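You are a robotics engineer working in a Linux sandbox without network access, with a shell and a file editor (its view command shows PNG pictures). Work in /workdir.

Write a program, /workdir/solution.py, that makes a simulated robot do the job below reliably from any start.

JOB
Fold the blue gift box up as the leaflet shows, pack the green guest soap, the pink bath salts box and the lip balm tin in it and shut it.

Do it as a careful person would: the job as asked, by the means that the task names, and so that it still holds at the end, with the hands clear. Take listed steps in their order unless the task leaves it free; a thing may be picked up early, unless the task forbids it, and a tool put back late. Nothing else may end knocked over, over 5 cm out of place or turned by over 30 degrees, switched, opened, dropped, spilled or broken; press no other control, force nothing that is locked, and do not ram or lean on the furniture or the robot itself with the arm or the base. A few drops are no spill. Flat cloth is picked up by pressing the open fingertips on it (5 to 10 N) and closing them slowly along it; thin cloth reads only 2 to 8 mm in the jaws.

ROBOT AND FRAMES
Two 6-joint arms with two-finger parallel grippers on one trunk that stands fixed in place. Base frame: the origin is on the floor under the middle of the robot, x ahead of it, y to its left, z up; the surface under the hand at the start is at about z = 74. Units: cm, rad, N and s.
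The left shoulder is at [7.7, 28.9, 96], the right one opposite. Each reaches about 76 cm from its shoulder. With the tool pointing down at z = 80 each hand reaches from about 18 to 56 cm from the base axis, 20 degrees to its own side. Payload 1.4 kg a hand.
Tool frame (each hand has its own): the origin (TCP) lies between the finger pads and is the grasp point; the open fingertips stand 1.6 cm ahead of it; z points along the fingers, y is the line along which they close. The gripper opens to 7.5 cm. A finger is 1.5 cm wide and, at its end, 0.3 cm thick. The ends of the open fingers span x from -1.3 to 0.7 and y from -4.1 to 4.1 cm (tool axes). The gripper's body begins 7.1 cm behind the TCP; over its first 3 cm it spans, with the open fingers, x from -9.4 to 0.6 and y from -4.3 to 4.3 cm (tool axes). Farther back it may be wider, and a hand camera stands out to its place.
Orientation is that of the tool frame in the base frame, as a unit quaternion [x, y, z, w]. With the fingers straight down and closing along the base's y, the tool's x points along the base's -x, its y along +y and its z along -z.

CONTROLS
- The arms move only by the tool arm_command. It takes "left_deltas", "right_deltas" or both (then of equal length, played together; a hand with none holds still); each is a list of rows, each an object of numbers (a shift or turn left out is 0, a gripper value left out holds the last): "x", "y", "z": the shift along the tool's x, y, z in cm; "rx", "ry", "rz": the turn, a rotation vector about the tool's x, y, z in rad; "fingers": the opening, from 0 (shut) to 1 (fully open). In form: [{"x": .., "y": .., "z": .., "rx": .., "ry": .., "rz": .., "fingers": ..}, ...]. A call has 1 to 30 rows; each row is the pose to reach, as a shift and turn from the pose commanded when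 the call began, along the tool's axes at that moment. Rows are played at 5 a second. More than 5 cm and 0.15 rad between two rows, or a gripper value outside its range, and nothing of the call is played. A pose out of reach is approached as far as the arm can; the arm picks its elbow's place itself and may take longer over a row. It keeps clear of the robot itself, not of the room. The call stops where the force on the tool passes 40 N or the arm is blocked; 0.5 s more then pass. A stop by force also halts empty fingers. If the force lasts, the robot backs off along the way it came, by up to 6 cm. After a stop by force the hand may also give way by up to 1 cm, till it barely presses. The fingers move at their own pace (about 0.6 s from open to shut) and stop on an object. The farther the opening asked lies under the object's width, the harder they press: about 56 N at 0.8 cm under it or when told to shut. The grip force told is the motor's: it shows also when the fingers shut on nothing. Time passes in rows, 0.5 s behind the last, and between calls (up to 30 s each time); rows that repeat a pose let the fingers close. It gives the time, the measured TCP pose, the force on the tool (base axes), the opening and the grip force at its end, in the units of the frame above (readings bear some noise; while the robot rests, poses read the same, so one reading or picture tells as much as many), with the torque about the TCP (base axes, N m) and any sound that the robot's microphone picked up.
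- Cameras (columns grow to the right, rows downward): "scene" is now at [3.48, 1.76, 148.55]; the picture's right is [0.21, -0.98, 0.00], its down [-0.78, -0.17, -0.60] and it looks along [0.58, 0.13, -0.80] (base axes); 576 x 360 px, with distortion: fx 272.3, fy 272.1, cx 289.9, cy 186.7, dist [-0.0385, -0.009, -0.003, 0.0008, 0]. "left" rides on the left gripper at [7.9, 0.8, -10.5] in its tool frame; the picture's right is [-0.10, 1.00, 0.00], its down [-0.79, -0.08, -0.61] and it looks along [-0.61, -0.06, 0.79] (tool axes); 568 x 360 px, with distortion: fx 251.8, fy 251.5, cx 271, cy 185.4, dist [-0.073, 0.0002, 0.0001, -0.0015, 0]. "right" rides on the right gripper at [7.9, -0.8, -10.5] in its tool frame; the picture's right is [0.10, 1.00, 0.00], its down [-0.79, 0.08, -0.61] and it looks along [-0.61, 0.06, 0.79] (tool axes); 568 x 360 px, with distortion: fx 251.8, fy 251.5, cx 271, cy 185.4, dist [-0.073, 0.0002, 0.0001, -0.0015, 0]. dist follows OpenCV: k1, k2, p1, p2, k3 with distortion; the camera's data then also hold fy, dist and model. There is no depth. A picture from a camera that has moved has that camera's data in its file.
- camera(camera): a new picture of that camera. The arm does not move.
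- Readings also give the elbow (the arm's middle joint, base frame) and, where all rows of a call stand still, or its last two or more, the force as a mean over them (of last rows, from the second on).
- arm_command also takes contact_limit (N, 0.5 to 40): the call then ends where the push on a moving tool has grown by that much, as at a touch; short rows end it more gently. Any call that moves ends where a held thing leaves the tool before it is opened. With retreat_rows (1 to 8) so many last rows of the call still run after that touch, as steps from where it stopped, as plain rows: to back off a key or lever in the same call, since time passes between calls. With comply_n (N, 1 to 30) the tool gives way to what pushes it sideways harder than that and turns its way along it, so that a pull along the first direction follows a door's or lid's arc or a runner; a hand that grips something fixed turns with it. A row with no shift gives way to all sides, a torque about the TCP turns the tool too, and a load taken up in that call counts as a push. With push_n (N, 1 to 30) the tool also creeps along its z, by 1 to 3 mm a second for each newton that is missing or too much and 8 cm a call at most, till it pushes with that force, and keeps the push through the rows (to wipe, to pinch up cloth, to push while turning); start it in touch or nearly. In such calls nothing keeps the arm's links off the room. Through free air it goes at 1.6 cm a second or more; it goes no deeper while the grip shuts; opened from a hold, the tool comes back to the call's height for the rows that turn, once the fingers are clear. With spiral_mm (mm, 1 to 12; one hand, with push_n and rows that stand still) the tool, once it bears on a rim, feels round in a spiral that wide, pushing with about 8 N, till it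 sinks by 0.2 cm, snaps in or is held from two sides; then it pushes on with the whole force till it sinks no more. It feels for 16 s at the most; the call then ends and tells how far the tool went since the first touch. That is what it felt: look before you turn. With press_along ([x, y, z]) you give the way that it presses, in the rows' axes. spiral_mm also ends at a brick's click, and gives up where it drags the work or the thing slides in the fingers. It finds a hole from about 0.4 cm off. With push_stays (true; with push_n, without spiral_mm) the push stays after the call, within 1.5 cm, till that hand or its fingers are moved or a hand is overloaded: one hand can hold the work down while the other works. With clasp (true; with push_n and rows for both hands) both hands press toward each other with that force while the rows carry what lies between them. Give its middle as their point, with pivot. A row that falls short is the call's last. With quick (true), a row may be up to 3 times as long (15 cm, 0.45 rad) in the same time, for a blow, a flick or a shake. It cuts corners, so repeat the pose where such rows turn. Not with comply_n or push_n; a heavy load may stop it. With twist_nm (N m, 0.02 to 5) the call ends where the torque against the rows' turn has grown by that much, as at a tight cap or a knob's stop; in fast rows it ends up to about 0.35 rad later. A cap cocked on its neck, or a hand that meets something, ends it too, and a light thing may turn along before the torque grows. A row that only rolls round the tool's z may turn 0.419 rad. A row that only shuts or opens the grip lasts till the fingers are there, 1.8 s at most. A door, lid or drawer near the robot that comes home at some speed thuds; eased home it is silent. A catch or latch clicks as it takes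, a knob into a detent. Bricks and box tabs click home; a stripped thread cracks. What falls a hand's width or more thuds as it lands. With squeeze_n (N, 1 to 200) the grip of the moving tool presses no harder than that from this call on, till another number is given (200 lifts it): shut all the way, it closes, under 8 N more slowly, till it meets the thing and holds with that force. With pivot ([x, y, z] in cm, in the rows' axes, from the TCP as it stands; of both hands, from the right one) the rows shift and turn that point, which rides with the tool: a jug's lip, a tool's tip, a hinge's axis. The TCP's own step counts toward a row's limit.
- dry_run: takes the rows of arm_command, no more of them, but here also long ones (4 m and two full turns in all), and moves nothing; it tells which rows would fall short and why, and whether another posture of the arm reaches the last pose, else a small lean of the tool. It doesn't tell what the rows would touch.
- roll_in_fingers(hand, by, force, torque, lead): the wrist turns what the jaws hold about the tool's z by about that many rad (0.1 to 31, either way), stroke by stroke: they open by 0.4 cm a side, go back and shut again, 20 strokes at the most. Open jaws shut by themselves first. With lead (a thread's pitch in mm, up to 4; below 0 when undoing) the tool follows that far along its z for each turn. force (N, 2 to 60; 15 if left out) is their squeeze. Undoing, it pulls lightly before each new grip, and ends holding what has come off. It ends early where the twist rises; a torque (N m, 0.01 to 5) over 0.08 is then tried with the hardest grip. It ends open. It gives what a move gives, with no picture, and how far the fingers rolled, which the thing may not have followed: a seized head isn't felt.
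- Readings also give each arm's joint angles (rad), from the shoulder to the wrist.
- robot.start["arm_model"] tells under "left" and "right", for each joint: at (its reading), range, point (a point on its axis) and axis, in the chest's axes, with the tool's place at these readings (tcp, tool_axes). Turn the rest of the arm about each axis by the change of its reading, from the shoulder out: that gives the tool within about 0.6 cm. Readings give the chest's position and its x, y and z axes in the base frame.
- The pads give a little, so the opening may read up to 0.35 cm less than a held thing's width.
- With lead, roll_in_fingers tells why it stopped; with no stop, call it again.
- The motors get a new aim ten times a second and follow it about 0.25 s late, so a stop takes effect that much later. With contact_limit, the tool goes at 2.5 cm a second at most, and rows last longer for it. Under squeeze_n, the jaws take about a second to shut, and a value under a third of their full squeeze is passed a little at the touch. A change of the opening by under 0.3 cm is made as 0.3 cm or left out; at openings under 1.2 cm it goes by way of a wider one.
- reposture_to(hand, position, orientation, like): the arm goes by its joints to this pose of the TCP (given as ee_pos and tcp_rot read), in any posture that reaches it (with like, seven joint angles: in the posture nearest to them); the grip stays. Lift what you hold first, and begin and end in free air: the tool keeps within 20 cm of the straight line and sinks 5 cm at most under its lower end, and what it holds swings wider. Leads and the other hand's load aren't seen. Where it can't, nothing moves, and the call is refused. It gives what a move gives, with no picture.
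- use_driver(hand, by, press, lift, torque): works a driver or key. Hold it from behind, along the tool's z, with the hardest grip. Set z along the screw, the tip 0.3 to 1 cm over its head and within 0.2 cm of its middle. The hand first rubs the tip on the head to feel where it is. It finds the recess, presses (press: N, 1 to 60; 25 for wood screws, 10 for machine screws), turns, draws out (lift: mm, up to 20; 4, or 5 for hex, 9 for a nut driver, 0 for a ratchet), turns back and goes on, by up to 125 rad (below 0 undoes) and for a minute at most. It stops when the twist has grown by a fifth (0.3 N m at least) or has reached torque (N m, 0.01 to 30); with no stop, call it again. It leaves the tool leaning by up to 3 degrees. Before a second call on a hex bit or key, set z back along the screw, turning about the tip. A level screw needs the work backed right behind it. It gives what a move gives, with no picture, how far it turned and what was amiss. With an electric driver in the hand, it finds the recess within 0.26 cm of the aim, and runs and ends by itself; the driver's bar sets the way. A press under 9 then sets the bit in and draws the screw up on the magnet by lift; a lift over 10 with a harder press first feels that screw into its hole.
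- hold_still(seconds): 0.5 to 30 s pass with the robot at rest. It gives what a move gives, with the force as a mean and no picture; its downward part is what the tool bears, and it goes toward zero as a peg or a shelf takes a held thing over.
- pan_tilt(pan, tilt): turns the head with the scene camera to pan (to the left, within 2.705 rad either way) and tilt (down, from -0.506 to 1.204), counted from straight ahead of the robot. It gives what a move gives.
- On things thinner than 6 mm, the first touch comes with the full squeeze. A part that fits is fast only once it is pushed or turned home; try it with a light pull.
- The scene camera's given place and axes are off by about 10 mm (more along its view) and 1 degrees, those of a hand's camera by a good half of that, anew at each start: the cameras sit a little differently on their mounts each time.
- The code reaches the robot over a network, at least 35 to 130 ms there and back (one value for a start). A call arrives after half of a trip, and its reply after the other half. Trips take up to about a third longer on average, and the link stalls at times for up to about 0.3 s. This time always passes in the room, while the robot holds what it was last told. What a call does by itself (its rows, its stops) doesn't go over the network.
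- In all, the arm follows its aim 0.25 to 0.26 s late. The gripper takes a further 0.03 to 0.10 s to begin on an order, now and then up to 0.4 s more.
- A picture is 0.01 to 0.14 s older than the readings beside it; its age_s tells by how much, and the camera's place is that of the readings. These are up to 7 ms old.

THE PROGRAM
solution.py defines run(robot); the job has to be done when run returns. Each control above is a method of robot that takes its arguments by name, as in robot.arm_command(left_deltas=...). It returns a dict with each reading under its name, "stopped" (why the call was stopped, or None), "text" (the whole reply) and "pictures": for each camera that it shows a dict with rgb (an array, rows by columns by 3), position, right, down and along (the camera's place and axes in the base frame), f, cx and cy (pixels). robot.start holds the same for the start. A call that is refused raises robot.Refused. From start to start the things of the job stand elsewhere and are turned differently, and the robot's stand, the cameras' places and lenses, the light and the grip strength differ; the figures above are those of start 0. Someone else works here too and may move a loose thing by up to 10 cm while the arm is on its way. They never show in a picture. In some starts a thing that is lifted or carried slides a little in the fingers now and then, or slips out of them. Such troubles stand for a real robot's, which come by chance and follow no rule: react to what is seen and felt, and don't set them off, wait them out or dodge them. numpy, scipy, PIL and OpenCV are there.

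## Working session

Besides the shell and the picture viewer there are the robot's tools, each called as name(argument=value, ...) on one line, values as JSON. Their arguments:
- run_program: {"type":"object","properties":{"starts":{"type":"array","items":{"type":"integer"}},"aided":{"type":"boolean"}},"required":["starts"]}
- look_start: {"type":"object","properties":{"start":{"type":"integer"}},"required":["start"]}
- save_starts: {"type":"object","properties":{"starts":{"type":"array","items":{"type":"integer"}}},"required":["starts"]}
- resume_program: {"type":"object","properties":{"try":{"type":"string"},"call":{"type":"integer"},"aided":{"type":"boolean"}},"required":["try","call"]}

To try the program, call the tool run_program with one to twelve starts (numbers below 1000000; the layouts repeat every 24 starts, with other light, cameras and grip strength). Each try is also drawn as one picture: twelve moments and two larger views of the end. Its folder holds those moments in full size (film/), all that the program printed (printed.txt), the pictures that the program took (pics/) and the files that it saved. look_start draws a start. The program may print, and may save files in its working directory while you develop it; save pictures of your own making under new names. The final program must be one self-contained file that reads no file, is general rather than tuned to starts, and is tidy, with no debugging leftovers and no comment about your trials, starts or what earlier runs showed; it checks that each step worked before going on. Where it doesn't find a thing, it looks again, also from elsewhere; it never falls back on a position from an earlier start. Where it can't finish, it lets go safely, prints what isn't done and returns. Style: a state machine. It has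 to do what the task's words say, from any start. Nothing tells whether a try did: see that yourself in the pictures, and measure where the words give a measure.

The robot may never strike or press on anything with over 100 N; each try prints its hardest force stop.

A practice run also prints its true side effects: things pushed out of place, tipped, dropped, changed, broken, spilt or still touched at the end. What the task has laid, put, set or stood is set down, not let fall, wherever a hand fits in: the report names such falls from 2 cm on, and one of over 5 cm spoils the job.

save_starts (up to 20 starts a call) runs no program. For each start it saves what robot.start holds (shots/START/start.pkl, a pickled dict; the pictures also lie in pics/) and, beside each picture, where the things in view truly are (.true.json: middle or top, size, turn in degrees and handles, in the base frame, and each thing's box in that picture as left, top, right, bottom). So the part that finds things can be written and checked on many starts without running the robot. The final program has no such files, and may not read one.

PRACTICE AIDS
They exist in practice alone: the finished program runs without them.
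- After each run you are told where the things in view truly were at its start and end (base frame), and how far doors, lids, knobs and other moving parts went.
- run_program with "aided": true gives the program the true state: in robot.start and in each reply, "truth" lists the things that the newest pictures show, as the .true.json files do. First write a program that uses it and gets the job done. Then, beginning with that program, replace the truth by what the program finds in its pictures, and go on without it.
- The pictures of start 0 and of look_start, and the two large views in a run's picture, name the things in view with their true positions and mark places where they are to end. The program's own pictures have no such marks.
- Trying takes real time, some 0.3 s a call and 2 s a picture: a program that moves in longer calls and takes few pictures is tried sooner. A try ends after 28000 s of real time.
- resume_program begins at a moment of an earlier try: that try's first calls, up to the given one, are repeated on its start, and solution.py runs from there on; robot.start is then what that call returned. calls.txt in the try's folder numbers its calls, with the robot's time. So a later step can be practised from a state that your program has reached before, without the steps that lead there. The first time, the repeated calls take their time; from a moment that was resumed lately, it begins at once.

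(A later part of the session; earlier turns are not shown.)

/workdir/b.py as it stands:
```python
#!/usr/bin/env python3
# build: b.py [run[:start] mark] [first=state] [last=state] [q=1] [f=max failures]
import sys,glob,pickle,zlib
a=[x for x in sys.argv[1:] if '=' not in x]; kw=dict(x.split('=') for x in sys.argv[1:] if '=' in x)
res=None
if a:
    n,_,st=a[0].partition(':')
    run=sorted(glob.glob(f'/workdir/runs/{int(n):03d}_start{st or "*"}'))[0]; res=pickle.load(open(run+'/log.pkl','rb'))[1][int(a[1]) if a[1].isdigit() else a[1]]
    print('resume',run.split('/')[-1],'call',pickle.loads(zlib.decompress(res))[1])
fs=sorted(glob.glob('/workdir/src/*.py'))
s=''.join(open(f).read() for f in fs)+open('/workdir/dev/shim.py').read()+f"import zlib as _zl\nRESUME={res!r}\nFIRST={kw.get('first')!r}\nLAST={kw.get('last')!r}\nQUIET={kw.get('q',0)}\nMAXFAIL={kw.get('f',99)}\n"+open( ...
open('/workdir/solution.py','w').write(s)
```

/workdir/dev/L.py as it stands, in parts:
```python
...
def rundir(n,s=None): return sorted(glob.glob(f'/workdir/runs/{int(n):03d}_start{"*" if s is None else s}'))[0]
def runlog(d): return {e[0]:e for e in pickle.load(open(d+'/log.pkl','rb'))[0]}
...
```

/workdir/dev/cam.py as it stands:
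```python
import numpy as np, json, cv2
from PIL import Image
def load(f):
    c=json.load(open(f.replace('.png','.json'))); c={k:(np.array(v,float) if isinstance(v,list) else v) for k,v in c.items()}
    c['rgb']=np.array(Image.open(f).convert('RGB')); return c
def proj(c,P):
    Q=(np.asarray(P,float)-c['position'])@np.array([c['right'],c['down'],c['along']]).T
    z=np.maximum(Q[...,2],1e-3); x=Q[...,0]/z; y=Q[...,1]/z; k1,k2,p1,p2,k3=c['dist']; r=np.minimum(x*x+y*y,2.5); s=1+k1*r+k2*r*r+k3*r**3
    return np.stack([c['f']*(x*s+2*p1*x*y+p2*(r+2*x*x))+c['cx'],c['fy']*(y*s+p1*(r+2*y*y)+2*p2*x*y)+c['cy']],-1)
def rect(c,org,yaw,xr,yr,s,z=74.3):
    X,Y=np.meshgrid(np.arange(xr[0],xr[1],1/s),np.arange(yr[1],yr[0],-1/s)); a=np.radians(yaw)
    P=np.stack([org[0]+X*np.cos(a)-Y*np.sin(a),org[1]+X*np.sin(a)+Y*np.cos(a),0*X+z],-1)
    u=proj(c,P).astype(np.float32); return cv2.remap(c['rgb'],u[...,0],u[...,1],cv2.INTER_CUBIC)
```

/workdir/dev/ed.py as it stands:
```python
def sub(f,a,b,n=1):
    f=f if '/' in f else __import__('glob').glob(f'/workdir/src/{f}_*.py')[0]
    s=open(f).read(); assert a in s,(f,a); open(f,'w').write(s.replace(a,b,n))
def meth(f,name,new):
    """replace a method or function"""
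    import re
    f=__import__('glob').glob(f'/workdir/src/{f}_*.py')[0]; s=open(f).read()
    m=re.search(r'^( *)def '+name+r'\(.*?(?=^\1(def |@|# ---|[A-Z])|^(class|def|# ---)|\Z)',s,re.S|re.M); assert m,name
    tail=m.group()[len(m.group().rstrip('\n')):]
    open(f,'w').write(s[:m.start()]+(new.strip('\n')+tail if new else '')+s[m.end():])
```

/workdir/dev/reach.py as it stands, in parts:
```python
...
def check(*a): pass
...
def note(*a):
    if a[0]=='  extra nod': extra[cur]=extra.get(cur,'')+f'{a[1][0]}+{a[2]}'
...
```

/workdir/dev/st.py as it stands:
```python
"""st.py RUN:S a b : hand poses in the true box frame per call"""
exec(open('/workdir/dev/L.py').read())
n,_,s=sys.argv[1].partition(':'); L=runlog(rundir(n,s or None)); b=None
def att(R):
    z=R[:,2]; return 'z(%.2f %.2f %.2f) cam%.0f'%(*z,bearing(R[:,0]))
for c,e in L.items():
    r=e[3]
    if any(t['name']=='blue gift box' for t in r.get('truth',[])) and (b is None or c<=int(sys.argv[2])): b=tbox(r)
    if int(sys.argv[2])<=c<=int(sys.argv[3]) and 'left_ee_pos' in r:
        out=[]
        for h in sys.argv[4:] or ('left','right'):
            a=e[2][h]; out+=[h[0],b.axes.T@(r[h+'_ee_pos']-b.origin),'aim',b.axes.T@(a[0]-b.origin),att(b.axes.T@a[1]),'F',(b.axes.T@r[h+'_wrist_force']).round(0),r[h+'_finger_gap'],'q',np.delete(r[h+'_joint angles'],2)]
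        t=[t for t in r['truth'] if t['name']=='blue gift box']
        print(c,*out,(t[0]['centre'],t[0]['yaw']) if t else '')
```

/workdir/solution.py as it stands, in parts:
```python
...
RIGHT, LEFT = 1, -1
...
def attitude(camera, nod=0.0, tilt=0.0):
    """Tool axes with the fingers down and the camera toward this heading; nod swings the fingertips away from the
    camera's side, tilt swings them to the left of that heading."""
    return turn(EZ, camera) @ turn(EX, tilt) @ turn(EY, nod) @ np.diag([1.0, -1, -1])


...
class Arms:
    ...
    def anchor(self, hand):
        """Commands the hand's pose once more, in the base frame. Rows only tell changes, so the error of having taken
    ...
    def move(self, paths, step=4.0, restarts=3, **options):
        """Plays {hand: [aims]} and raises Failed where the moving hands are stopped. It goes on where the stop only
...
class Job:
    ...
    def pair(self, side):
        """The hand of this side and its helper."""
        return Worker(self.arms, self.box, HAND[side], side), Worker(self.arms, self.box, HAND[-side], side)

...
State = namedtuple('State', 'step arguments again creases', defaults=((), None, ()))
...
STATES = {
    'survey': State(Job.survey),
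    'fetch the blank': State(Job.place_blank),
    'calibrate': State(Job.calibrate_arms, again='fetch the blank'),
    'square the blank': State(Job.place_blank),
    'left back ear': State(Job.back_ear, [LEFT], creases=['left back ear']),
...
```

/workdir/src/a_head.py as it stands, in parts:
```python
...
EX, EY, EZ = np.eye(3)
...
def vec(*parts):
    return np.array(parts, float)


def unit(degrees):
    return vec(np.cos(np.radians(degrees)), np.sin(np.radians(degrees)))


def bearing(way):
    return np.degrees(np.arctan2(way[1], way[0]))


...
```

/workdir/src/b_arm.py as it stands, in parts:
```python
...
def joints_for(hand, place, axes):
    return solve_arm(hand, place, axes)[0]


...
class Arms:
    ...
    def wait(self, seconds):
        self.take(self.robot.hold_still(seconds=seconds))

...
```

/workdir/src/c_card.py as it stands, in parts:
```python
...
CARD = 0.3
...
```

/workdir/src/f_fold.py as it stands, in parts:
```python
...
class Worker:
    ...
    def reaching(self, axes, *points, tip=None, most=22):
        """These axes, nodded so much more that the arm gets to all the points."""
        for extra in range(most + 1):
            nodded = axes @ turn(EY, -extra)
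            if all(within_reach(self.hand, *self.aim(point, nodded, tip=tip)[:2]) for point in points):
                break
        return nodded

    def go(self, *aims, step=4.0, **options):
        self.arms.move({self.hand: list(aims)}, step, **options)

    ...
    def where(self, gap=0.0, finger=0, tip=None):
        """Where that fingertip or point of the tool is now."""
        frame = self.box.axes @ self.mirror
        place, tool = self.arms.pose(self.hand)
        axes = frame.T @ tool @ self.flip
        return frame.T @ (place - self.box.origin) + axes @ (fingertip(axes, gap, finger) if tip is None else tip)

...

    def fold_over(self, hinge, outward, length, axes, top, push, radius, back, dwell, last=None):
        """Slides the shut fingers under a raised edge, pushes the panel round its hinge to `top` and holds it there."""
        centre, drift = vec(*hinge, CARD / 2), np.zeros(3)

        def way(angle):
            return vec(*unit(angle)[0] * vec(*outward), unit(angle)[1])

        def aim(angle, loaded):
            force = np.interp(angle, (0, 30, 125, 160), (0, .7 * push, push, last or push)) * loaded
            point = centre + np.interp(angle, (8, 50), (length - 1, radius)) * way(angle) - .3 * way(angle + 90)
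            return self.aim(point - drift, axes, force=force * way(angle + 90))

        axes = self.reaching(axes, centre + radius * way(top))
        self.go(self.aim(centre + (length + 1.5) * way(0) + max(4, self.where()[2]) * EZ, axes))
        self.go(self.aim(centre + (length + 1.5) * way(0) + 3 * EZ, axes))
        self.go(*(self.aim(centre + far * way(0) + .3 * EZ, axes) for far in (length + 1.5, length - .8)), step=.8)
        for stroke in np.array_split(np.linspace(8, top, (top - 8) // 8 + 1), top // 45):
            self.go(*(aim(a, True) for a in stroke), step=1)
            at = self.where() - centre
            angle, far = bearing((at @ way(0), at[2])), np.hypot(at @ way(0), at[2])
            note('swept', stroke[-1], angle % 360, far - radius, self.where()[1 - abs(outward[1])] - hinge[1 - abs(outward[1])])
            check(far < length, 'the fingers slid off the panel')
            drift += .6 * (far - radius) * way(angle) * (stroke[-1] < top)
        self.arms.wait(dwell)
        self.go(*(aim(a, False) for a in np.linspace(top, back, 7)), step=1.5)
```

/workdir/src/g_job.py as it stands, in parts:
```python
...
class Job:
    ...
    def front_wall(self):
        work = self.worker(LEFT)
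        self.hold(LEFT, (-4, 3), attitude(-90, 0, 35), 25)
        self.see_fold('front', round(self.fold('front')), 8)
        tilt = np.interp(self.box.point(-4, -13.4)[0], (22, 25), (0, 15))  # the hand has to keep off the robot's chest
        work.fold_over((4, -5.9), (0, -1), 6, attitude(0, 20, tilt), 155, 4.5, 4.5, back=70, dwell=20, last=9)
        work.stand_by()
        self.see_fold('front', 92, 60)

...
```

View /tmp/m.png

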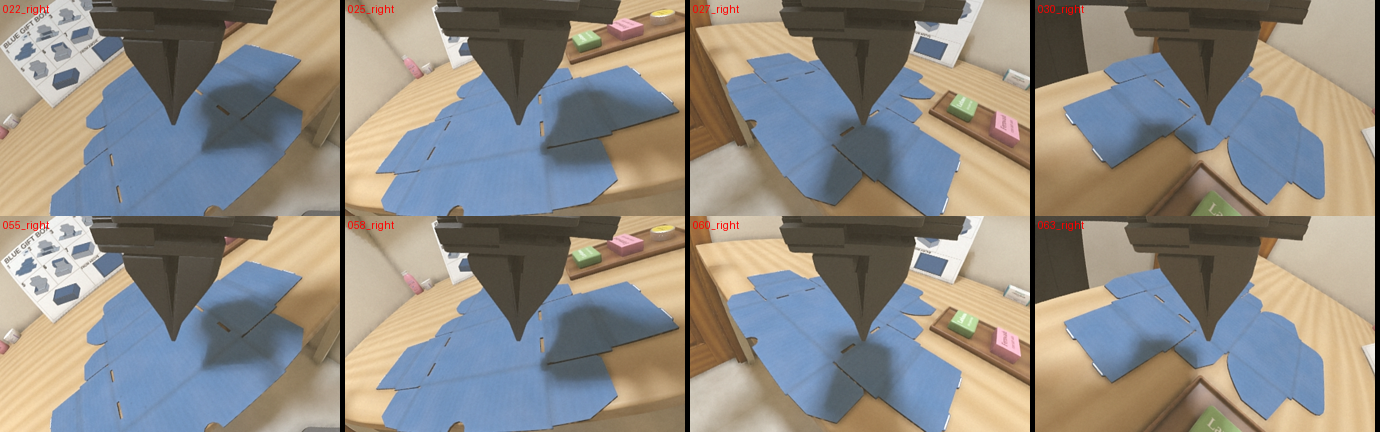

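```bash
cd /workdir; python3 dev/st.py 91:100 119 136 2>&1 | cut -c1-330; grep -h -B1 -A6 "## front wall" runs/088_start*/notes.txt | grep -E "swept|holding" | cut -c1-120 | head -60
```

```text
119 l [-22.17   0.72  14.61] aim [-22.58   1.56  14.62] z(0.25 0.26 -0.93) cam-86 F [ 0. -0.  0.] 0.0 q [-0.43  0.37  1.76  0.91  1.28 -0.36] r [ 5.38  3.26 12.72] aim [ 4.77  3.51 12.31] z(-0.57 -0.00 -0.82) cam-90 F [-3.  4.  0.] 0.0 q [0.7  1.06 0.84 0.86 1.07 0.79] ([38.0, 18.8, 74.2], -89.0)
120 l [-22.19   0.71  14.61] aim [-22.58   1.56  14.62] z(0.25 0.26 -0.93) cam-86 F [ 0. -0.  1.] 0.0 q [-0.43  0.37  1.76  0.91  1.28 -0.36] r [ 5.39  3.17 12.71] aim [ 4.77  3.51 12.31] z(-0.57 -0.00 -0.82) cam-90 F [-0.  1.  0.] 0.0 q [0.7  1.05 0.84 0.86 1.07 0.79] ([38.0, 18.8, 74.2], -89.0)
121 l [-22.2    0.71  14.61] aim [-22.58   1.56  14.62] z(0.25 0.26 -0.93) cam-86 F [ 0. -0. -0.] 0.0 q [-0.43  0.37  1.76  0.91  1.28 -0.36] r [5.29 3.28 3.06] aim [4.77 3.51 2.81] z(-0.57 -0.00 -0.82) cam-90 F [ 3. -4. -0.] 0.0 q [0.7  1.19 0.98 0.59 1.07 0.8 ] ([38.0, 18.8, 74.2], -89.0)
122 l [-22.19   0.72  14.62] aim [-22.58   1.56  14.62] z(0.25 0.26 -0.93) cam-86 F [ 0.  0. -0.] 0.0 q [-0.43  0.37  1.76  0.91  1.28 -0.36] r [5.24 3.32 2.22] aim [4.77 3.51 1.61] z(-0.57 -0.00 -0.82) cam-90 F [-1.  1.  1.] 0.0 q [0.7  1.2  0.98 0.56 1.07 0.8 ] ([38.0, 18.8, 74.1], -89.0)
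123 l [-22.19   0.73  14.62] aim [-22.58   1.56  14.62] z(0.25 0.26 -0.93) cam-86 F [ 1. -0. -1.] 0.0 q [-0.43  0.37  1.76  0.91  1.28 -0.36] r [5.65 3.13 1.55] aim [12.64 -1.16 -9.13] z(-0.24 -0.10 -0.96) cam-91 F [-0. -0. 20.] 0.0 q [0.7  1.21 0.99 0.57 1.09 0.79] ([38.0, 18.8, 74.1], -89.0)
126 l [ -4.76 -13.76  14.79] aim [ -4.16 -13.13  14.69] z(0.34 0.24 -0.91) cam175 F [1. 1. 1.] 0.0 q [ 0.41 -0.55  2.61  0.74  1.4  -1.15] r [5.64 3.08 1.54] aim [12.64 -1.16 -9.13] z(-0.24 -0.10 -0.96) cam-91 F [ 1. -1. 20.] 0.0 q [0.7  1.21 0.99 0.57 1.09 0.79] ([38.0, 18.8, 74.1], -89.0)
127 l [ -4.63 -13.59   4.67] aim [ -4.16 -13.13   4.77] z(0.34 0.24 -0.91) cam175 F [-0.  0.  1.] 0.0 q [ 0.42 -0.18  2.88  0.1   1.41 -1.16] r [5.64 3.08 1.54] aim [12.64 -1.16 -9.13] z(-0.24 -0.10 -0.96) cam-91 F [-1. -0. 21.] 0.0 q [0.7  1.21 0.99 0.57 1.09 0.79] ([38.0, 18.8, 74.1], -89.0)
128 l [ -4.6  -12.21   1.64] aim [ -4.17 -10.83   2.07] z(0.34 0.24 -0.91) cam175 F [-0. -3.  1.] 0.0 q [ 0.37  0.09  2.85 -0.1   1.37 -1.2 ] r [5.64 3.09 1.54] aim [12.64 -1.16 -9.13] z(-0.24 -0.10 -0.96) cam-91 F [-1. -1. 19.] 0.0 q [0.7  1.21 0.99 0.57 1.09 0.79] ([38.0, 18.8, 74.1], -89.0)
129 l [-4.75 -9.95  4.98] aim [-3.61 -5.23  6.97] z(0.36 0.35 -0.86) cam172 F [-1. -6. -1.] 0.0 q [ 0.32 -0.02  2.71  0.17  1.36 -1.23] r [5.64 3.12 1.54] aim [12.64 -1.16 -9.13] z(-0.24 -0.10 -0.96) cam-91 F [-1. -0. 20.] 0.0 q [0.7  1.21 0.99 0.57 1.09 0.79] ([38.1, 18.8, 74.1], -90.0)
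130 l [-5.4  -9.08  4.49] aim [-3.93 -1.42  7.34] z(0.35 0.35 -0.87) cam172 F [ -2. -11.   5.] 0.0 q [ 0.27  0.11  2.57  0.31  1.34 -1.27] r [5.75 3.64 1.57] aim [12.64 -1.16 -9.13] z(-0.24 -0.10 -0.96) cam-91 F [ 1. -0. 19.] 0.0 q [0.69 1.21 0.98 0.57 1.11 0.79] ([39.1, 18.8, 74.1], -94.0)
131 l [-6.13 -9.11  1.55] aim [-4.59 -1.23  3.47] z(0.32 0.26 -0.91) cam175 F [-2. -9.  7.] 0.0 q [ 0.24  0.3   2.5   0.3   1.34 -1.3 ] r [6.2  4.3  1.56] aim [12.64 -1.16 -9.13] z(-0.24 -0.10 -0.96) cam-91 F [ 2.  2. 19.] 0.0 q [0.68 1.21 0.98 0.57 1.12 0.79] ([40.3, 18.7, 74.1], -98.0)
132 l [-6.16 -9.03  1.58] aim [-4.59 -1.23  3.47] z(0.32 0.26 -0.91) cam175 F [-2. -7.  2.] 0.0 q [ 0.24  0.3   2.5   0.3   1.35 -1.3 ] r [6.22 4.35 1.55] aim [12.64 -1.16 -9.13] z(-0.24 -0.10 -0.96) cam-91 F [ 1.  2. 20.] 0.0 q [0.68 1.21 0.98 0.57 1.12 0.79] ([40.4, 18.7, 74.1], -98.0)
133 l [-4.47 -7.88  5.83] aim [-4.19 -7.36  5.82] z(0.34 0.24 -0.91) cam175 F [-1.  1. -0.] 0.0 q [ 0.31 -0.01  2.66  0.17  1.37 -1.25] r [6.22 4.34 1.55] aim [12.64 -1.16 -9.13] z(-0.24 -0.10 -0.96) cam-91 F [ 2.  1. 22.] 0.0 q [0.68 1.21 0.98 0.57 1.12 0.79] ([40.4, 18.7, 74.1], -98.0)
134 l [-4.32 -7.79 12.16] aim [-4.23 -7.38 12.  ] z(0.34 0.25 -0.91) cam175 F [ 0. -1. -1.] 0.0 q [ 0.32 -0.21  2.52  0.51  1.37 -1.25] r [6.22 4.33 1.55] aim [12.64 -1.16 -9.13] z(-0.24 -0.10 -0.96) cam-91 F [ 2.  1. 21.] 0.0 q [0.68 1.21 0.98 0.57 1.12 0.79] ([40.4, 18.7, 74.1], -98.0)
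135 l [-4.38 -7.75 12.27] aim [-4.23 -7.38 12.  ] z(0.34 0.25 -0.91) cam175 F [-0.  1. -0.] 0.0 q [ 0.31 -0.22  2.52  0.51  1.37 -1.25] r [6.22 4.34 1.56] aim [12.64 -1.16 -9.13] z(-0.24 -0.10 -0.96) cam-91 F [ 2.  1. 21.] 0.0 q [0.68 1.21 0.98 0.57 1.12 0.79] ([40.4, 18.7, 74.1], -98.0)
136 l [-22.13   1.19  14.56] aim [-22.59   1.69  14.62] z(0.25 0.26 -0.93) cam-86 F [ 1. -2. -1.] 0.0 q [-0.42  0.39  1.74  0.91  1.28 -0.35] r [6.21 4.34 1.56] aim [12.64 -1.16 -9.13] z(-0.24 -0.10 -0.96) cam-91 F [ 1.  2. 20.] 0.0 q [0.68 1.21 0.98 0.57 1.12 0.79] ([40.4, 18.7, 74.1], -98.0)
102 holding right [-4.52  2.68 -0.77] Rout=1 front=19 (39.8, 9.7, -91.0, 0)
108 swept 57.0 42.48 0.47 0.21 front=55 
109 swept 106.0 103.5 -0.3 0.17 front=106 
109 holding right [-4.42  2.56 -0.48] front=18 (39.5, 11.8, -88.0, 0)
115 swept 57.0 41.11 0.61 0.11 front=54 Rout=0 
116 swept 106.0 106.19 -0.22 0.11 front=110 
100 holding right [-4.67  2.52 -0.47] front=19 (39.6, 10.1, -91.0, 0)
106 swept 57.0 41.76 0.48 0.18 front=54 
107 swept 106.0 102.17 -0.38 0.21 front=104 
109 holding right [-4.53  2.61 -0.66] front=19 (38.8, 11.0, -89.0, 0)
115 swept 57.0 39.88 0.76 0.24 front=53 
116 swept 106.0 102.09 -0.38 0.15 front=104 
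100 holding right [-4.75  2.49 -0.58] front=19 (37.9, 9.8, -90.0, 0)
106 swept 57.0 42.35 0.49 0.04 front=54 
107 swept 106.0 105.57 -0.1 0.05 front=106 
120 holding right [-4.59  2.42 -0.49] Rout=0 front=7 (43.3, 9.8, -88.0, 0)
163 holding right [-4.43  2.63 -0.5 ] Rout=0 front=19 (43.0, 9.6, -88.0, 0)
169 swept 57.0 47.39 0.34 0.12 front=58 
170 swept 106.0 105.06 -0.06 0.13 front=106 
109 holding right [-4.6   2.59 -0.46] Rout=0 front=19 Lout=0 (37.6, 9.8, -90.0, 0)
115 swept 57.0 39.28 0.72 0.17 front=53 
116 swept 106.0 101.9 -0.5 0.2 front=105 
111 holding right [-4.59  2.58 -0.52] Rout=0 front=19 (38.3, 9.9, -91.0, 0)
117 swept 57.0 44.76 0.49 0.24 front=55 
118 swept 106.0 103.07 -0.32 0.24 front=104 
111 holding right [-4.52  2.42 -0.4 ] Rout=0 front=19 (39.0, 11.5, -91.0, 0)
117 swept 57.0 46.58 0.4 0.09 front=58 
118 swept 106.0 104.12 -0.35 0.06 front=106 
138 holding right [-4.51  2.34 -0.48] front=19 (39.1, 10.7, -91.0, 0)
144 swept 57.0 44.1 0.39 0.27 front=55 
145 swept 106.0 101.48 -0.41 0.22 front=100 
111 holding right [-4.61  2.52 -0.46] Rout=1 front=19 (38.0, 10.5, -90.0, 0)
117 swept 57.0 39.42 0.63 0.29 front=52 
118 swept 106.0 100.05 -0.49 0.22 front=101 
109 holding right [-4.32  2.38 -0.37] Rout=0 front=19 (39.6, 12.1, -91.0, 0)
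115 swept 57.0 41.9 0.55 0.17 front=54 
116 swept 106.0 99.39 -0.51 0.17 front=101 
```

```bash
cd /workdir; python3 - <<'EOF'
import glob,re,collections
D=collections.defaultdict(list)
for f in sorted(glob.glob('runs/08[78]_start*/notes.txt')):
    st=None
    for l in open(f):
        if l.startswith('##'): st=re.sub(r'\d*\s+call.*','',l[3:].strip())
        m=re.match(r'\d+ swept (\S+) (\S+) (\S+) (\S+)',l)
        if m: D[st,round(float(m[1]))].append((round(float(m[2])),float(m[3])))
for k,v in D.items(): print(k,sorted(a for a,b in v),'r',min(b for a,b in v),max(b for a,b in v))
EOF
grep -n "note(" src/f_fold.py src/g_job.py | cut -c1-170; ls runs/089_start100/pics | grep png | tr '\n' ' '; ls runs/089_start112/pics | grep png | tr '\n' ' '
```

```text
('left back ear', 58) [58, 59, 59, 59, 60, 60, 60, 60, 60, 60, 61, 61] r -0.02 0.25
('left back ear', 107) [109, 109, 110, 110, 110, 110, 110, 111, 111, 111, 111, 111] r 0.1 0.37
('left back ear', 157) [158, 160, 160, 160, 161, 161, 161, 161, 162, 162, 162, 162] r -0.1 0.09
('front wall', 57) [39, 39, 40, 41, 42, 42, 42, 42, 44, 45, 47, 47] r 0.34 0.76
('front wall', 106) [99, 100, 101, 102, 102, 102, 103, 104, 104, 105, 106, 106] r -0.51 -0.06
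('front wall', 155) [142, 142, 142, 142, 143, 143, 143, 143, 143, 144, 144, 146] r -0.61 -0.12
('left inner wall', 57) [52, 53, 54, 54, 55, 55, 55, 55, 56, 56, 56, 58] r 0.3 0.83
('left inner wall', 113) [114, 115, 115, 115, 115, 115, 116, 116, 116, 117, 117, 118] r -0.27 0.06
('left inner wall', 170) [167, 167, 168, 169, 169, 169, 169, 169, 170, 170, 170, 170] r -0.56 -0.25
('right back ear', 58) [63, 63, 63, 64, 64, 65, 65, 65, 65, 66, 66, 66] r 0.04 0.28
('right back ear', 107) [110, 110, 110, 111, 111, 111, 111, 111, 111, 112, 113, 113] r 0.17 0.27
('right back ear', 157) [158, 158, 159, 159, 160, 161, 161, 161, 161, 161, 161, 161] r -0.06 0.12
('right inner wall', 57) [55, 56, 57, 57, 58, 59, 59, 60, 61, 61, 62, 63] r 0.38 0.81
('right inner wall', 113) [114, 114, 115, 116, 116, 116, 116, 116, 116, 117, 118, 118] r -0.19 0.22
('right inner wall', 170) [167, 167, 168, 169, 169, 169, 169, 169, 169, 169, 170, 171] r -0.59 -0.03
('right outer wall', 52) [58, 58, 58, 58, 58, 58, 58, 59, 59, 59, 59, 60] r -0.1 0.1
('right outer wall', 95) [83, 85, 85, 85, 86, 86, 86, 86, 87, 87, 88, 89] r -0.21 0.21
('left outer wall', 52) [56, 56, 56, 56, 56, 57, 57, 57, 57, 57, 57, 58] r -0.05 0.12
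('left outer wall', 95) [86, 86, 86, 87, 88, 88, 88, 88, 88, 89, 89, 90] r -0.22 0.11
src/f_fold.py:92:        note('holding', self.hand, self.where())
src/f_fold.py:123:        note('edge', _, floor, pivot, self.where(FULL_GAP, finger)[1] - hinge[1])
src/f_fold.py:130:            note('carried', np.linalg.norm(place() - pivot) - length, angle, self.where(FULL_GAP, finger)[1] - hinge[1])
src/f_fold.py:156:            note('swept', stroke[-1], angle % 360, far - radius, self.where()[1 - abs(outward[1])] - hinge[1 - abs(outward[1])])
src/g_job.py:75:        note('fold', name, self.box.folds[name])
src/g_job.py:106:        note('station', self.edge, station.x, station.y)
src/g_job.py:138:        note('slide', shift, spin)
src/g_job.py:162:            note('looks', hand, len(sightings) - count)
src/g_job.py:178:        note('calibrated', self.box, *(np.degrees(z).round(1) for z in self.arms.zero.values()))
src/g_job.py:210:        note('pinched', work.gap)
src/g_job.py:213:        note('tipped')
src/g_job.py:234:        note('draw in', shift, spin)
src/g_job.py:254:        note('ear pinched', work.gap)
src/g_job.py:258:        note('ear held', work.gap)
src/g_job.py:294:            note('pinched', work.gap)
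src/g_job.py:297:            note('raised')
src/g_job.py:327:            note('hook pinched', work.gap)
src/g_job.py:330:            note('outer up')
src/g_job.py:335:        note('creased')
src/g_job.py:353:        note('wall', work.where(5.5, finger))
src/g_job.py:356:            note('press', tilt, work.where(gap, finger), work.gap)
src/g_job.py:360:            note('pinch', work.gap, work.where(work.gap, finger), self.arms.clicks - clicks)
src/g_job.py:364:            note('light', work.gap, self.arms.clicks - clicks)
src/g_job.py:384:        note('clamped', work.gap)
src/g_job.py:426:            note('gifts', found)
src/g_job.py:466:            note('closer', name, gift)
src/g_job.py:475:        note('gripped', work.gap, nod)
src/g_job.py:501:        note('down', work.where(tip=TCP))
src/g_job.py:509:        note('put', name, gift and self.box.axes[:2, :2].T @ (gift.place - self.box.origin[:2]))
src/g_job.py:524:        note('clamped', work.gap)
src/g_job.py:547:        note('wing pinched', work.gap)
src/g_job.py:551:        note('twisted')
src/g_job.py:558:        note('squeezed', thickness)
src/g_job.py:584:        note('tuck pinched', work.gap)
src/g_job.py:588:        note('tuck bent')
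src/g_job.py:606:        note('lid down', work.where())
src/g_job.py:619:        note('stop', helper.where())
src/g_job.py:643:                note('shut', angle, tuck, miss, work.where(work.gap, -1))
src/g_job.py:647:        note('over', work.where(7, -1))
src/g_job.py:650:        note('pressed', work.where(7, -1))
src/g_job.py:664:        note('lid', self.fold('lid'), self.fold('tuck'))
src/g_job.py:690:        note('recovered', self.box, {name: self.fold(name) for name in creases})
000_left.png 000_right.png 000_scene.png 008_scene.png 020_scene.png 032_scene.png 044_scene.png 046_right.png 049_right.png 051_right.png 054_right.png 060_left.png 062_left.png 065_left.png 067_left.png 070_left.png 072_left.png 077_scene.png 080_scene.png 091_scene.png 098_scene.png 121_scene.png 130_scene.png 150_scene.png 151_scene.png 165_scene.png 182_scene.png 183_scene.png 191_scene.png 213_scene.png 214_scene.png 227_scene.png 244_scene.png 250_scene.png 270_scene.png 271_scene.png 278_scene.png 298_scene.png 299_scene.png 305_scene.png 324_scene.png 325_scene.png 331_scene.png 000_left.png 000_right.png 000_scene.png 008_scene.png 020_scene.png 032_scene.png 044_scene.png 056_scene.png 058_right.png 061_right.png 063_right.png 066_right.png 072_left.png 074_left.png 077_left.png 079_left.png 082_left.png 087_scene.png 090_scene.png 101_scene.png 108_scene.png 130_scene.png 139_scene.png 161_scene.png 162_scene.png 176_scene.png 189_scene.png 210_scene.png 219_scene.png 240_scene.png 260_scene.png 261_scene.png 267_scene.png 287_scene.png 288_scene.png 294_scene.png 313_scene.png 314_scene.png 320_scene.png 
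```

```bash
cd /workdir; cat > /tmp/e2.py <<'EOF'
exec(open('/workdir/dev/ed.py').read())
meth('f','fold_over','''
    def fold_over(self, hinge, outward, length, axes, top, push, radius, back, dwell, last=None):
        """Slides the shut fingers under a raised edge, pushes the panel round its hinge to `top` and holds it there.
        The fingers have to rise with the edge: made to slide on them, it jams."""
        centre, drift = vec(*hinge, CARD / 2), np.zeros(3)

        def way(angle):
            return vec(*unit(angle)[0] * vec(*outward), unit(angle)[1])

        def wanted(angle):
            return np.interp(angle, (40, 110), (length - 1, radius))

        def aim(angle, loaded):
            force = np.interp(angle, (0, 30, 125, 160), (0, .7 * push, push, last or push)) * loaded
            point = centre + wanted(angle) * way(angle) - .3 * way(angle + 90)
            return self.aim(point - drift, axes, force=force * way(angle + 90))

        axes = self.reaching(axes, centre + radius * way(top))
        self.go(self.aim(centre + (length + 1.5) * way(0) + max(4, self.where()[2]) * EZ, axes))
        self.go(self.aim(centre + (length + 1.5) * way(0) + 3 * EZ, axes))
        self.go(*(self.aim(centre + far * way(0) + .3 * EZ, axes) for far in (length + 1.5, length - .8)), step=.8)
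        for stroke in np.array_split(np.linspace(8, top, (top - 8) // 8 + 1), top // 22):
            self.go(*(aim(a, True) for a in stroke), step=1)
            at = self.where() - centre
            angle, far = bearing((at @ way(0), at[2])), np.hypot(at @ way(0), at[2])
            note('swept', stroke[-1], angle % 360, far - wanted(angle), self.box.axes.T @ self.arms.last[self.hand + '_wrist_force'])
            check(far < length, 'the fingers slid off the panel')
            drift += .3 * (far - wanted(angle)) * way(angle) * (stroke[-1] < top)
        self.arms.wait(dwell)
        self.go(*(aim(a, False) for a in np.linspace(top, back, 7)), step=1.5)
''')
sub('g',"155, 4.5, 4.5, back=70","155, 6, 4.5, back=70")
EOF
python3 /tmp/e2.py; ./b.py 91:100 "front wall" last="draw in" f=0
```

```text
resume 091_start100 call 118
```

resume_program(try="runs/091_start100", call=118, aided=true)

```text
start 100: the program ran to its end; ended at 271 s after 25 calls; force stops 0; side effects: gift box is still touched; picture: runs/092_start100/film.png
truly, at the start (base frame, cm): blue gift box middle [44.3, 17.7, 74.1], turned -63.0 degrees; green guest soap middle [41.9, -27.6, 75.4], turned 178.0 degrees; blue gift box inside top [44.7, 17.8, 74.3], turned -63.0 degrees; pink bath salts box middle [42.1, -19.8, 75.4], turned 178.0 degrees; lip balm tin middle [42.3, -12.0, 75.3], turned 178.0 degrees; blue gift box front wall middle [36.3, 13.6, 74.1], turned to 0.0 degrees (shut 90.0, open 0.0); blue gift box right front ear middle [41.8, 2.8, 74.1], turned to -0.0 degrees (shut 90.0, open 0.0); wooden gift tray middle [42.1, -19.8, 74.5], turned 178.0 degrees; blue gift box left front ear middle [30.9, 24.5, 74.1], turned to -0.0 degrees (shut 90.0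, open 0.0); blue gift box right outer wall middle [50.2, 6.0, 74.1], turned to -0.0 degrees (shut 90.0, open 0.0); blue gift box left outer wall middle [38.5, 29.3, 74.1], turned to -0.0 degrees (shut 90.0, open 0.0); blue gift box right wall top middle [51.7, 2.9, 74.1], turned to 0.0 degrees (shut 90.0, open 0.0); blue gift box left wall top middle [37.0, 32.4, 74.1], turned to 0.0 degrees (shut 90.0, open 0.0); blue gift box back wall middle [52.4, 21.7, 74.1], turned to -0.0 degrees (shut 90.0, open 0.0); blue gift box right inner wall middle [53.2, -0.1, 74.1], turned to 0.0 degrees (shut 90.0, open 0.0); blue gift box left inner wall middle [35.4, 35.5, 74.1], turned to 0.0 degrees (shut 90.0, open 0.0)
truly, at the end (base frame, cm): blue gift box middle [39.0, 18.5, 74.1], turned -94.0 degrees; green guest soap middle [41.9, -27.6, 75.4], turned 178.0 degrees; blue gift box inside top [39.4, 18.4, 74.3], turned -94.0 degrees; pink bath salts box middle [42.1, -19.8, 75.4], turned 178.0 degrees; lip balm tin middle [42.3, -12.0, 75.3], turned 178.0 degrees; blue gift box back wall middle [48.1, 17.8, 74.2], turned to 0.0 degrees (shut 90.0, open 0.0); blue gift box right outer wall middle [38.1, 5.5, 74.2], turned to 0.0 degrees (shut 90.0, open 0.0); blue gift box right back ear middle [47.1, 5.7, 74.2], turned to 0.1 degrees (shut 90.0, open 0.0); blue gift box front wall middle [33.0, 18.9, 77.3], turned to 86.3 degrees (shut 90.0, open 0.0); blue gift box right front ear middle [31.7, 6.9, 77.1], turned to -9.9 degrees (shut 90.0, open 0.0); blue gift box right wall top middle [37.9, 2.0, 74.2], turned to 0.4 degrees (shut 90.0, open 0.0); blue gift box left inner wall middle [40.4, 38.3, 74.2], turned to -0.0 degrees (shut 90.0, open 0.0); blue gift box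 right inner wall middle [37.6, -1.4, 74.2], turned to -0.0 degrees (shut 90.0, open 0.0); blue gift box left back ear middle [48.6, 27.3, 76.8], turned to 89.7 degrees (shut 90.0, open 0.0); blue gift box lid middle [56.9, 17.2, 74.2], turned to -0.0 degrees (shut 90.0, open 0.0); blue gift box left wall top middle [40.2, 34.9, 74.2], turned to 0.2 degrees (shut 90.0, open 0.0)
truly, parts that move: blue gift box front wall turns from 90 (shut) to 0 (open) degrees: 0 at the start, 0 to 144.7 on the way, 86.3 at the end; blue gift box right front ear turns from 90 (shut) to 0 (open) degrees: -0 at the start, -23.3 to 0.1 on the way, -9.9 at the end; blue gift box left front ear turns from 90 (shut) to 0 (open) degrees: -0 at the start, -23.3 to 0.2 on the way, -9.9 at the end; blue gift box right outer wall turns from 90 (shut) to 0 (open) degrees: -0 at the start, -0 to 2.7 on the way, 0 at the end; blue gift box left outer wall turns from 90 (shut) to 0 (open) degrees: -0 at the start, -0 to 2.5 on the way, 0 at the end; blue gift box right wall top turns from 90 (shut) to 0 (open) degrees: 0 at the start, 0 to 0.5 on the way, 0.4 at the end; blue gift box left wall top turns from 90 (shut) to 0 (open) degrees: 0 at the start, 0 to 0.3 on the way, 0.2 at the end; blue gift box back wall turns from 90 (shut) to 0 (open) degrees: -0 at the start, -0.3 to 1.7 on the way, 0 at the end
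## front wall call 118
123   STOP stopped in row 12 (right hand): the arm was blocked (hand on something outside); the commanded pose is now the measured one
stopped in row 12 (right hand): the arm was blocked (hand on something outside); the commanded pose is now the measured one
124   STOP stopped in row 10 (right hand): the arm was blocked (hand on something outside); the commanded pose is now the measured one
stopped in row 10 (right hand): the arm was blocked (hand on something outside); the commanded pose is now the measured one
125 holding right [-4.46  2.95 -0.12] front=18 Lbe=90 (38.0, 18.6, -89.0, 0)
126 seen 328 0.0 err(0.7 0.2 0.3)  
127 seen 331 0.0 err(0.7 0.2 0.3)  
127 fold front 16  
131 swept 24.33 16.81 0.39 [-0.97 -3.28 -1.7 ] front=34 
132 swept 48.83 55.91 -0.17 [-1.16 -2.87 -3.3 ] front=60 
133 swept 73.33 86.39 0.12 [-0.88 -3.58 -1.6 ] front=81 (38.3, 18.6, -91.0, 2)
134 swept 97.83 109.09 0.65 [-1.09 -3.98 -0.6 ] front=94 (39.0, 18.5, -94.0, 0)
135 swept 122.33 128.81 0.71 [ 0.81 -4.02  1.4 ] front=115 
136 swept 138.67 144.69 1.03 [-1.22 -0.97  2.6 ] front=134 
137 swept 155.0 152.16 1.03 [-0.8  -4.58 12.8 ] front=143 Lfe=-16 Rfe=-16 
143 seen 261 0.0 err(0.7 0.1 0.5) front=86 Rfe=-10 
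143 fold front 96
```

```bash
cd /workdir; cat runs/0[6-9]*/printed.txt | grep -o "stopped in row [0-9]* ([a-z]* hand): the arm was blocked[^;]*" | sort | uniq -c | sort -k5 -n; python3 dev/st.py 92:100 122 126 right | cut -c1-250; python3 - <<'EOF'
exec(open('/workdir/dev/L.py').read())
L=runlog(rundir(92,100))
for c in (122,123,124,125):
    print({k:v for k,v in L[c][3].items() if k not in('truth',) and not k.startswith('left')})
EOF
```

```text
      2 stopped in row 7 (right hand): the arm was blocked
      2 stopped in row 9 (right hand): the arm was blocked (hand on something outside)
      1 stopped in row 10 (right hand): the arm was blocked
      2 stopped in row 10 (left hand): the arm was blocked
      7 stopped in row 10 (right hand): the arm was blocked (hand on something outside)
      2 stopped in row 11 (left hand): the arm was blocked
      7 stopped in row 11 (right hand): the arm was blocked
      2 stopped in row 12 (left hand): the arm was blocked
     18 stopped in row 12 (right hand): the arm was blocked (hand on something outside)
      2 stopped in row 13 (left hand): the arm was blocked
      6 stopped in row 13 (right hand): the arm was blocked (hand on something outside)
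      2 stopped in row 17 (right hand): the arm was blocked (hand on something outside)
122 r [5.25 3.34 2.2 ] aim [4.77 3.51 1.61] z(-0.57 -0.00 -0.82) cam-90 F [-0. -1.  1.] 0.0 q [0.7  1.2  0.98 0.57 1.08 0.8 ] ([38.0, 18.8, 74.1], -89.0)
123 r [4.85 3.22 2.48] aim [12.64 -1.16 -9.13] z(-0.24 -0.10 -0.96) cam-91 F [-1. -0. -1.] 0.0 q [0.7  1.2  0.99 0.54 1.05 0.8 ] ([38.0, 18.8, 74.1], -89.0)
124 r [4.88 3.34 2.53] aim [10.67  0.01 -6.44] z(-0.33 -0.08 -0.94) cam-91 F [-0.  1.  1.] 0.0 q [0.7  1.18 1.03 0.51 1.07 0.81] ([38.0, 18.7, 74.2], -89.0)
125 r [5.66 3.25 1.76] aim [ 9.1   0.94 -4.3 ] z(-0.40 -0.05 -0.92) cam-90 F [-3. -1. 11.] 0.0 q [0.7  1.19 1.02 0.55 1.11 0.79] ([38.0, 18.6, 74.1], -89.0)
{'stopped': None, 'time_s': 215.2, 'right_ee_pos': [41.43, 13.61, 76.2], 'right_tcp_rot': [0.001, 0.952, 0.305, -0.025], 'right_wrist_force': [-1.1, 0.4, 1.2], 'right_ft_torque': [-0.03, -0.02, -0.02], 'right_finger_gap': 0.0, 'right_gripper_force': 41.7, 'right_joint angles': [0.698, 1.203, 0.0, 0.977, 0.567, 1.077, 0.799], 'right_elbow': [26.4, -12.9, 105.52], "right joints allow a turn about the tool's z of": [1.222, -2.967], 'chest position': [0.01, -0.01, 95.97], 'chest axes': [[1.0, 0.0, 0.0], [0.0, 1.0, 0.0], [0.0, 0.0, 1.0]], 'head pan, tilt': [0.199, 1.1]}
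{'stopped': 'stopped in row 12 (right hand): the arm was blocked (hand on something outside); the commanded pose is now the measured one', 'time_s': 218.7, 'right_ee_pos': [41.3, 14.01, 76.48], 'right_tcp_rot': [-0.004, 0.947, 0.32, -0.027], 'right_wrist_force': [-0.1, 1.4, -0.7], 'right_ft_torque': [0.03, -0.03, 0.0], 'right_finger_gap': 0.0, 'right_gripper_force': 41.6, 'right_joint angles': [0.698, 1.197, 0.0, 0.995, 0.538, 1.049, 0.803], 'right_elbow': [26.38, -12.9, 105.6], "right joints allow a turn about the tool's z of": [1.222, -2.967], 'chest position': [0.01, -0.01, 95.97], 'chest axes': [[1.0, 0.0, 0.0], [0.0, 1.0, 0.0], [0.0, 0.0, 1.0]], 'head pan, tilt': [0.199, 1.1], 'stops so far': 1, 'stopped in row 12 (right hand)': 'the arm was blocked (hand on something outside); the commanded pose is now the measured one'}
{'stopped': 'stopped in row 10 (right hand): the arm was blocked (hand on something outside); the commanded pose is now the measured one', 'time_s': 221.8, 'right_ee_pos': [41.42, 13.98, 76.53], 'right_tcp_rot': [-0.003, 0.948, 0.318, -0.016], 'right_wrist_force': [1.3, 0.2, 0.9], 'right_ft_torque': [0.02, 0.04, -0.03], 'right_finger_gap': 0.0, 'right_gripper_force': 41.6, 'right_joint angles': [0.7, 1.18, 0.0, 1.026, 0.508, 1.068, 0.806], 'right_elbow': [26.22, -13.0, 106.11], "right joints allow a turn about the tool's z of": [1.222, -2.967], 'chest position': [0.01, -0.01, 95.97], 'chest axes': [[1.0, 0.0, 0.0], [0.0, 1.0, 0.0], [0.0, 0.0, 1.0]], 'head pan, tilt': [0.199, 1.1], 'stops so far': 2, 'stopped in row 10 (right hand)': 'the arm was blocked (hand on something outside); the commanded pose is now the measured one'}
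{'stopped': None, 'time_s': 223.8, 'right_ee_pos': [41.35, 13.2, 75.76], 'right_tcp_rot': [-0.004, 0.955, 0.295, -0.013], 'right_wrist_force': [-0.9, 3.2, 10.8], 'right_ft_torque': [0.14, -0.01, 0.0], 'right_finger_gap': 0.0, 'right_gripper_force': 41.5, 'right_joint angles': [0.702, 1.185, 0.0, 1.019, 0.545, 1.107, 0.787], 'right_elbow': [26.19, -12.9, 105.92], "right joints allow a turn about the tool's z of": [1.222, -2.793], 'chest position': [-0.0, -0.01, 95.97], 'chest axes': [[1.0, 0.0, 0.0001], [0.0, 1.0, 0.0], [-0.0001, 0.0, 1.0]], 'head pan, tilt': [0.199, 1.1], 'stops so far': 2}
```

```bash
cd /workdir; python3 - <<'EOF'
exec(open('/workdir/dev/L.py').read())
rows=[]
for d in sorted(glob.glob('/workdir/runs/0[6-9]*')):
    try: L=runlog(d)
    except Exception: continue
    cs=sorted(L)
    for c0,c in zip(cs,cs[1:]):
        e=L[c]; 
        if e[1]!='arm_command' or not e[2] or not L[c0][2]: continue
        prev=[L[k] for k in cs if k<c and 'left_ee_pos' in L[k][3]]
        if not prev: continue
        p=prev[-1]
        for h in('left','right'):
            a,b=e[2][h],p[2][h]
            if np.linalg.norm(a[0]-b[0])<5: continue
            r=e[3]; st=r.get('stopped') or ''
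            bl='blocked' in st and h in st
            pos=np.array((p[3] if bl else r)[h+'_ee_pos']); give=np.linalg.norm(a[0]-pos)
            if (give>6 and a[0][2]<pos[2]-4) or bl:
                q=np.delete((p[3] if bl else r)[h+'_joint angles'],2); dq=joints_for(h,a[0],a[1])-q
                rows.append((round(give,1),bl,'outside' in st,h[0],d[-12:],c,round(r['time_s']-p[3]['time_s'],1),np.abs(dq).max().round(2),dq.round(2),r[h+'_wrist_force'][2],st[15:18]))
rows.sort(key=lambda r:r[0])
import collections
H=collections.Counter((int(r[0]),r[1]) for r in rows); print(sorted(H.items()))
for r in rows:
    if r[1]: print(*r)
print()
for r in rows[-14:]: print(*r)
EOF
```

```text
[((6, False), 44), ((7, False), 52), ((8, False), 27), ((9, False), 18), ((10, False), 37), ((10, True), 1), ((11, False), 36), ((12, False), 59), ((13, False), 62), ((13, True), 11), ((14, False), 12), ((14, True), 3), ((16, False), 1), ((18, True), 1)]
10.7 True False l /071_start41 251 3.5 0.23 [ 0.01  0.06  0.06  0.23  0.06 -0.04] 0.3 12 
13.1 True False r /088_start80 289 3.3 0.24 [ 0.03  0.11  0.07  0.24  0.03 -0.06] -0.4 11 
13.3 True True r /078_start50 89 3.6 0.17 [ 0.01  0.14  0.09  0.05  0.17 -0.03] 0.2 12 
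13.3 True False r /078_start55 275 3.3 0.23 [-0.01  0.11  0.08  0.23 -0.   -0.06] 0.6 11 
13.4 True True r /072_start50 82 3.5 0.17 [ 0.    0.14  0.08  0.05  0.17 -0.03] 0.4 12 
13.6 True True r /071_start26 80 3.7 0.16 [ 0.    0.16  0.08  0.04  0.1  -0.03] -0.8 13 
13.6 True True r /078_start50 49 3.5 0.15 [ 0.    0.14  0.1   0.07  0.15 -0.04] -1.0 12 
13.6 True False l /088_start82 319 3.2 0.31 [-0.01  0.08  0.08  0.31  0.01 -0.07] 0.8 11 
13.7 True False l /071_start41 227 3.7 0.34 [-0.    0.07  0.07  0.34  0.03 -0.01] 0.6 13 
13.7 True True r /072_start50 42 3.5 0.13 [ 0.    0.13  0.1   0.09  0.13 -0.04] 0.6 12 
13.8 True True r /071_start26 64 3.7 0.16 [-0.    0.16  0.09  0.05  0.1  -0.03] 0.6 13 
13.8 True False r /078_start49 281 3.3 0.25 [ 0.01  0.12  0.07  0.25 -0.   -0.1 ] 0.3 11 
14.3 True True r 092_start100 123 3.5 0.24 [ 0.01  0.14  0.09  0.09  0.24 -0.06] -0.7 12 
14.7 True True r /071_start26 48 3.7 0.16 [-0.    0.16  0.1   0.07  0.12 -0.03] -0.8 13 
14.8 True True r /083_start64 116 3.5 0.16 [ 0.02  0.13  0.1   0.12  0.16 -0.15] 0.4 12 
18.1 True True r s/067_start2 81 4.5 0.24 [-0.    0.19  0.13  0.06  0.24 -0.06] 0.7 17 

14.3 False False r /078_start49 101 2.9 0.18 [ 0.    0.16  0.07  0.18 -0.02 -0.03] 23.0 
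14.3 False False r /088_start72 102 3.0 0.24 [-0.01  0.13  0.09  0.14  0.24 -0.13] 22.9 
14.3 True True r 092_start100 123 3.5 0.24 [ 0.01  0.14  0.09  0.09  0.24 -0.06] -0.7 12 
14.4 False False r /078_start49 79 3.1 0.17 [ 0.    0.15  0.07  0.15  0.17 -0.08] 21.4 
14.5 False False r s/062_start0 82 3.5 0.24 [-0.01  0.13  0.1   0.14  0.24 -0.12] 22.8 
14.5 False False r /071_start43 96 3.4 0.15 [-0.04  0.15  0.08  0.14  0.14 -0.03] 21.5 
14.5 False False r /078_start49 116 2.9 0.21 [ 0.01  0.15  0.06  0.15  0.21 -0.09] 19.5 
14.6 False False r /071_start43 39 3.4 0.14 [-0.04  0.14  0.09  0.14  0.13 -0.03] 21.3 
14.6 False False r /071_start43 74 3.3 0.16 [-0.03  0.14  0.08  0.15  0.16 -0.04] 19.7 
14.7 True True r /071_start26 48 3.7 0.16 [-0.    0.16  0.1   0.07  0.12 -0.03] -0.8 13 
14.8 False False r /071_start43 60 3.4 0.16 [-0.04  0.15  0.09  0.16 -0.05  0.02] 23.3 
14.8 True True r /083_start64 116 3.5 0.16 [ 0.02  0.13  0.1   0.12  0.16 -0.15] 0.4 12 
16.1 False False r s/067_start1 103 3.8 0.26 [-0.    0.16  0.08  0.16  0.26 -0.1 ] 24.1 
18.1 True True r s/067_start2 81 4.5 0.24 [-0.    0.19  0.13  0.06  0.24 -0.06] 0.7 17 
```

```bash
cd /workdir; ./b.py 91:100 "front wall" last="draw in" f=0; cat >> solution.py <<'EOF'

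def _exp(job):
    work, helper = job.pair(LEFT)
    A = job.arms
    x, y = -4, 3
    axes = helper.reaching(attitude(-90, 0, 35), (x, y, .3), (x, y, 8))
    helper.go(helper.aim((x, y, 11), axes))
    for step in (1.2, 2, 3.3, .7):
        res = []
        for k in range(4):
            helper.go(helper.aim((x, y, 3), axes), step=2.5); A.anchor('right')
            helper.go(helper.aim((x, y, .3), axes), step=1.2)
            try:
                A.move({'right': [helper.aim((x, y, .3), axes, force=-25 * EZ)]}, step, 0)
                f = A.last['right_wrist_force'][2]
                A.move({'left': [A.aim['left']] * 12}, 4, 0)
                res.append(('ok', f, A.last['right_wrist_force'][2]))
                helper.go(helper.aim((x, y, .3), axes), step=2.5)
            except Failed as e:
                res.append(str(e)[11:31])
        print(step, res)
    raise _End
STATES['front wall'] = State(_exp)
_loud = lambda *a: 0
EOF
```

```text
resume 091_start100 call 118
```

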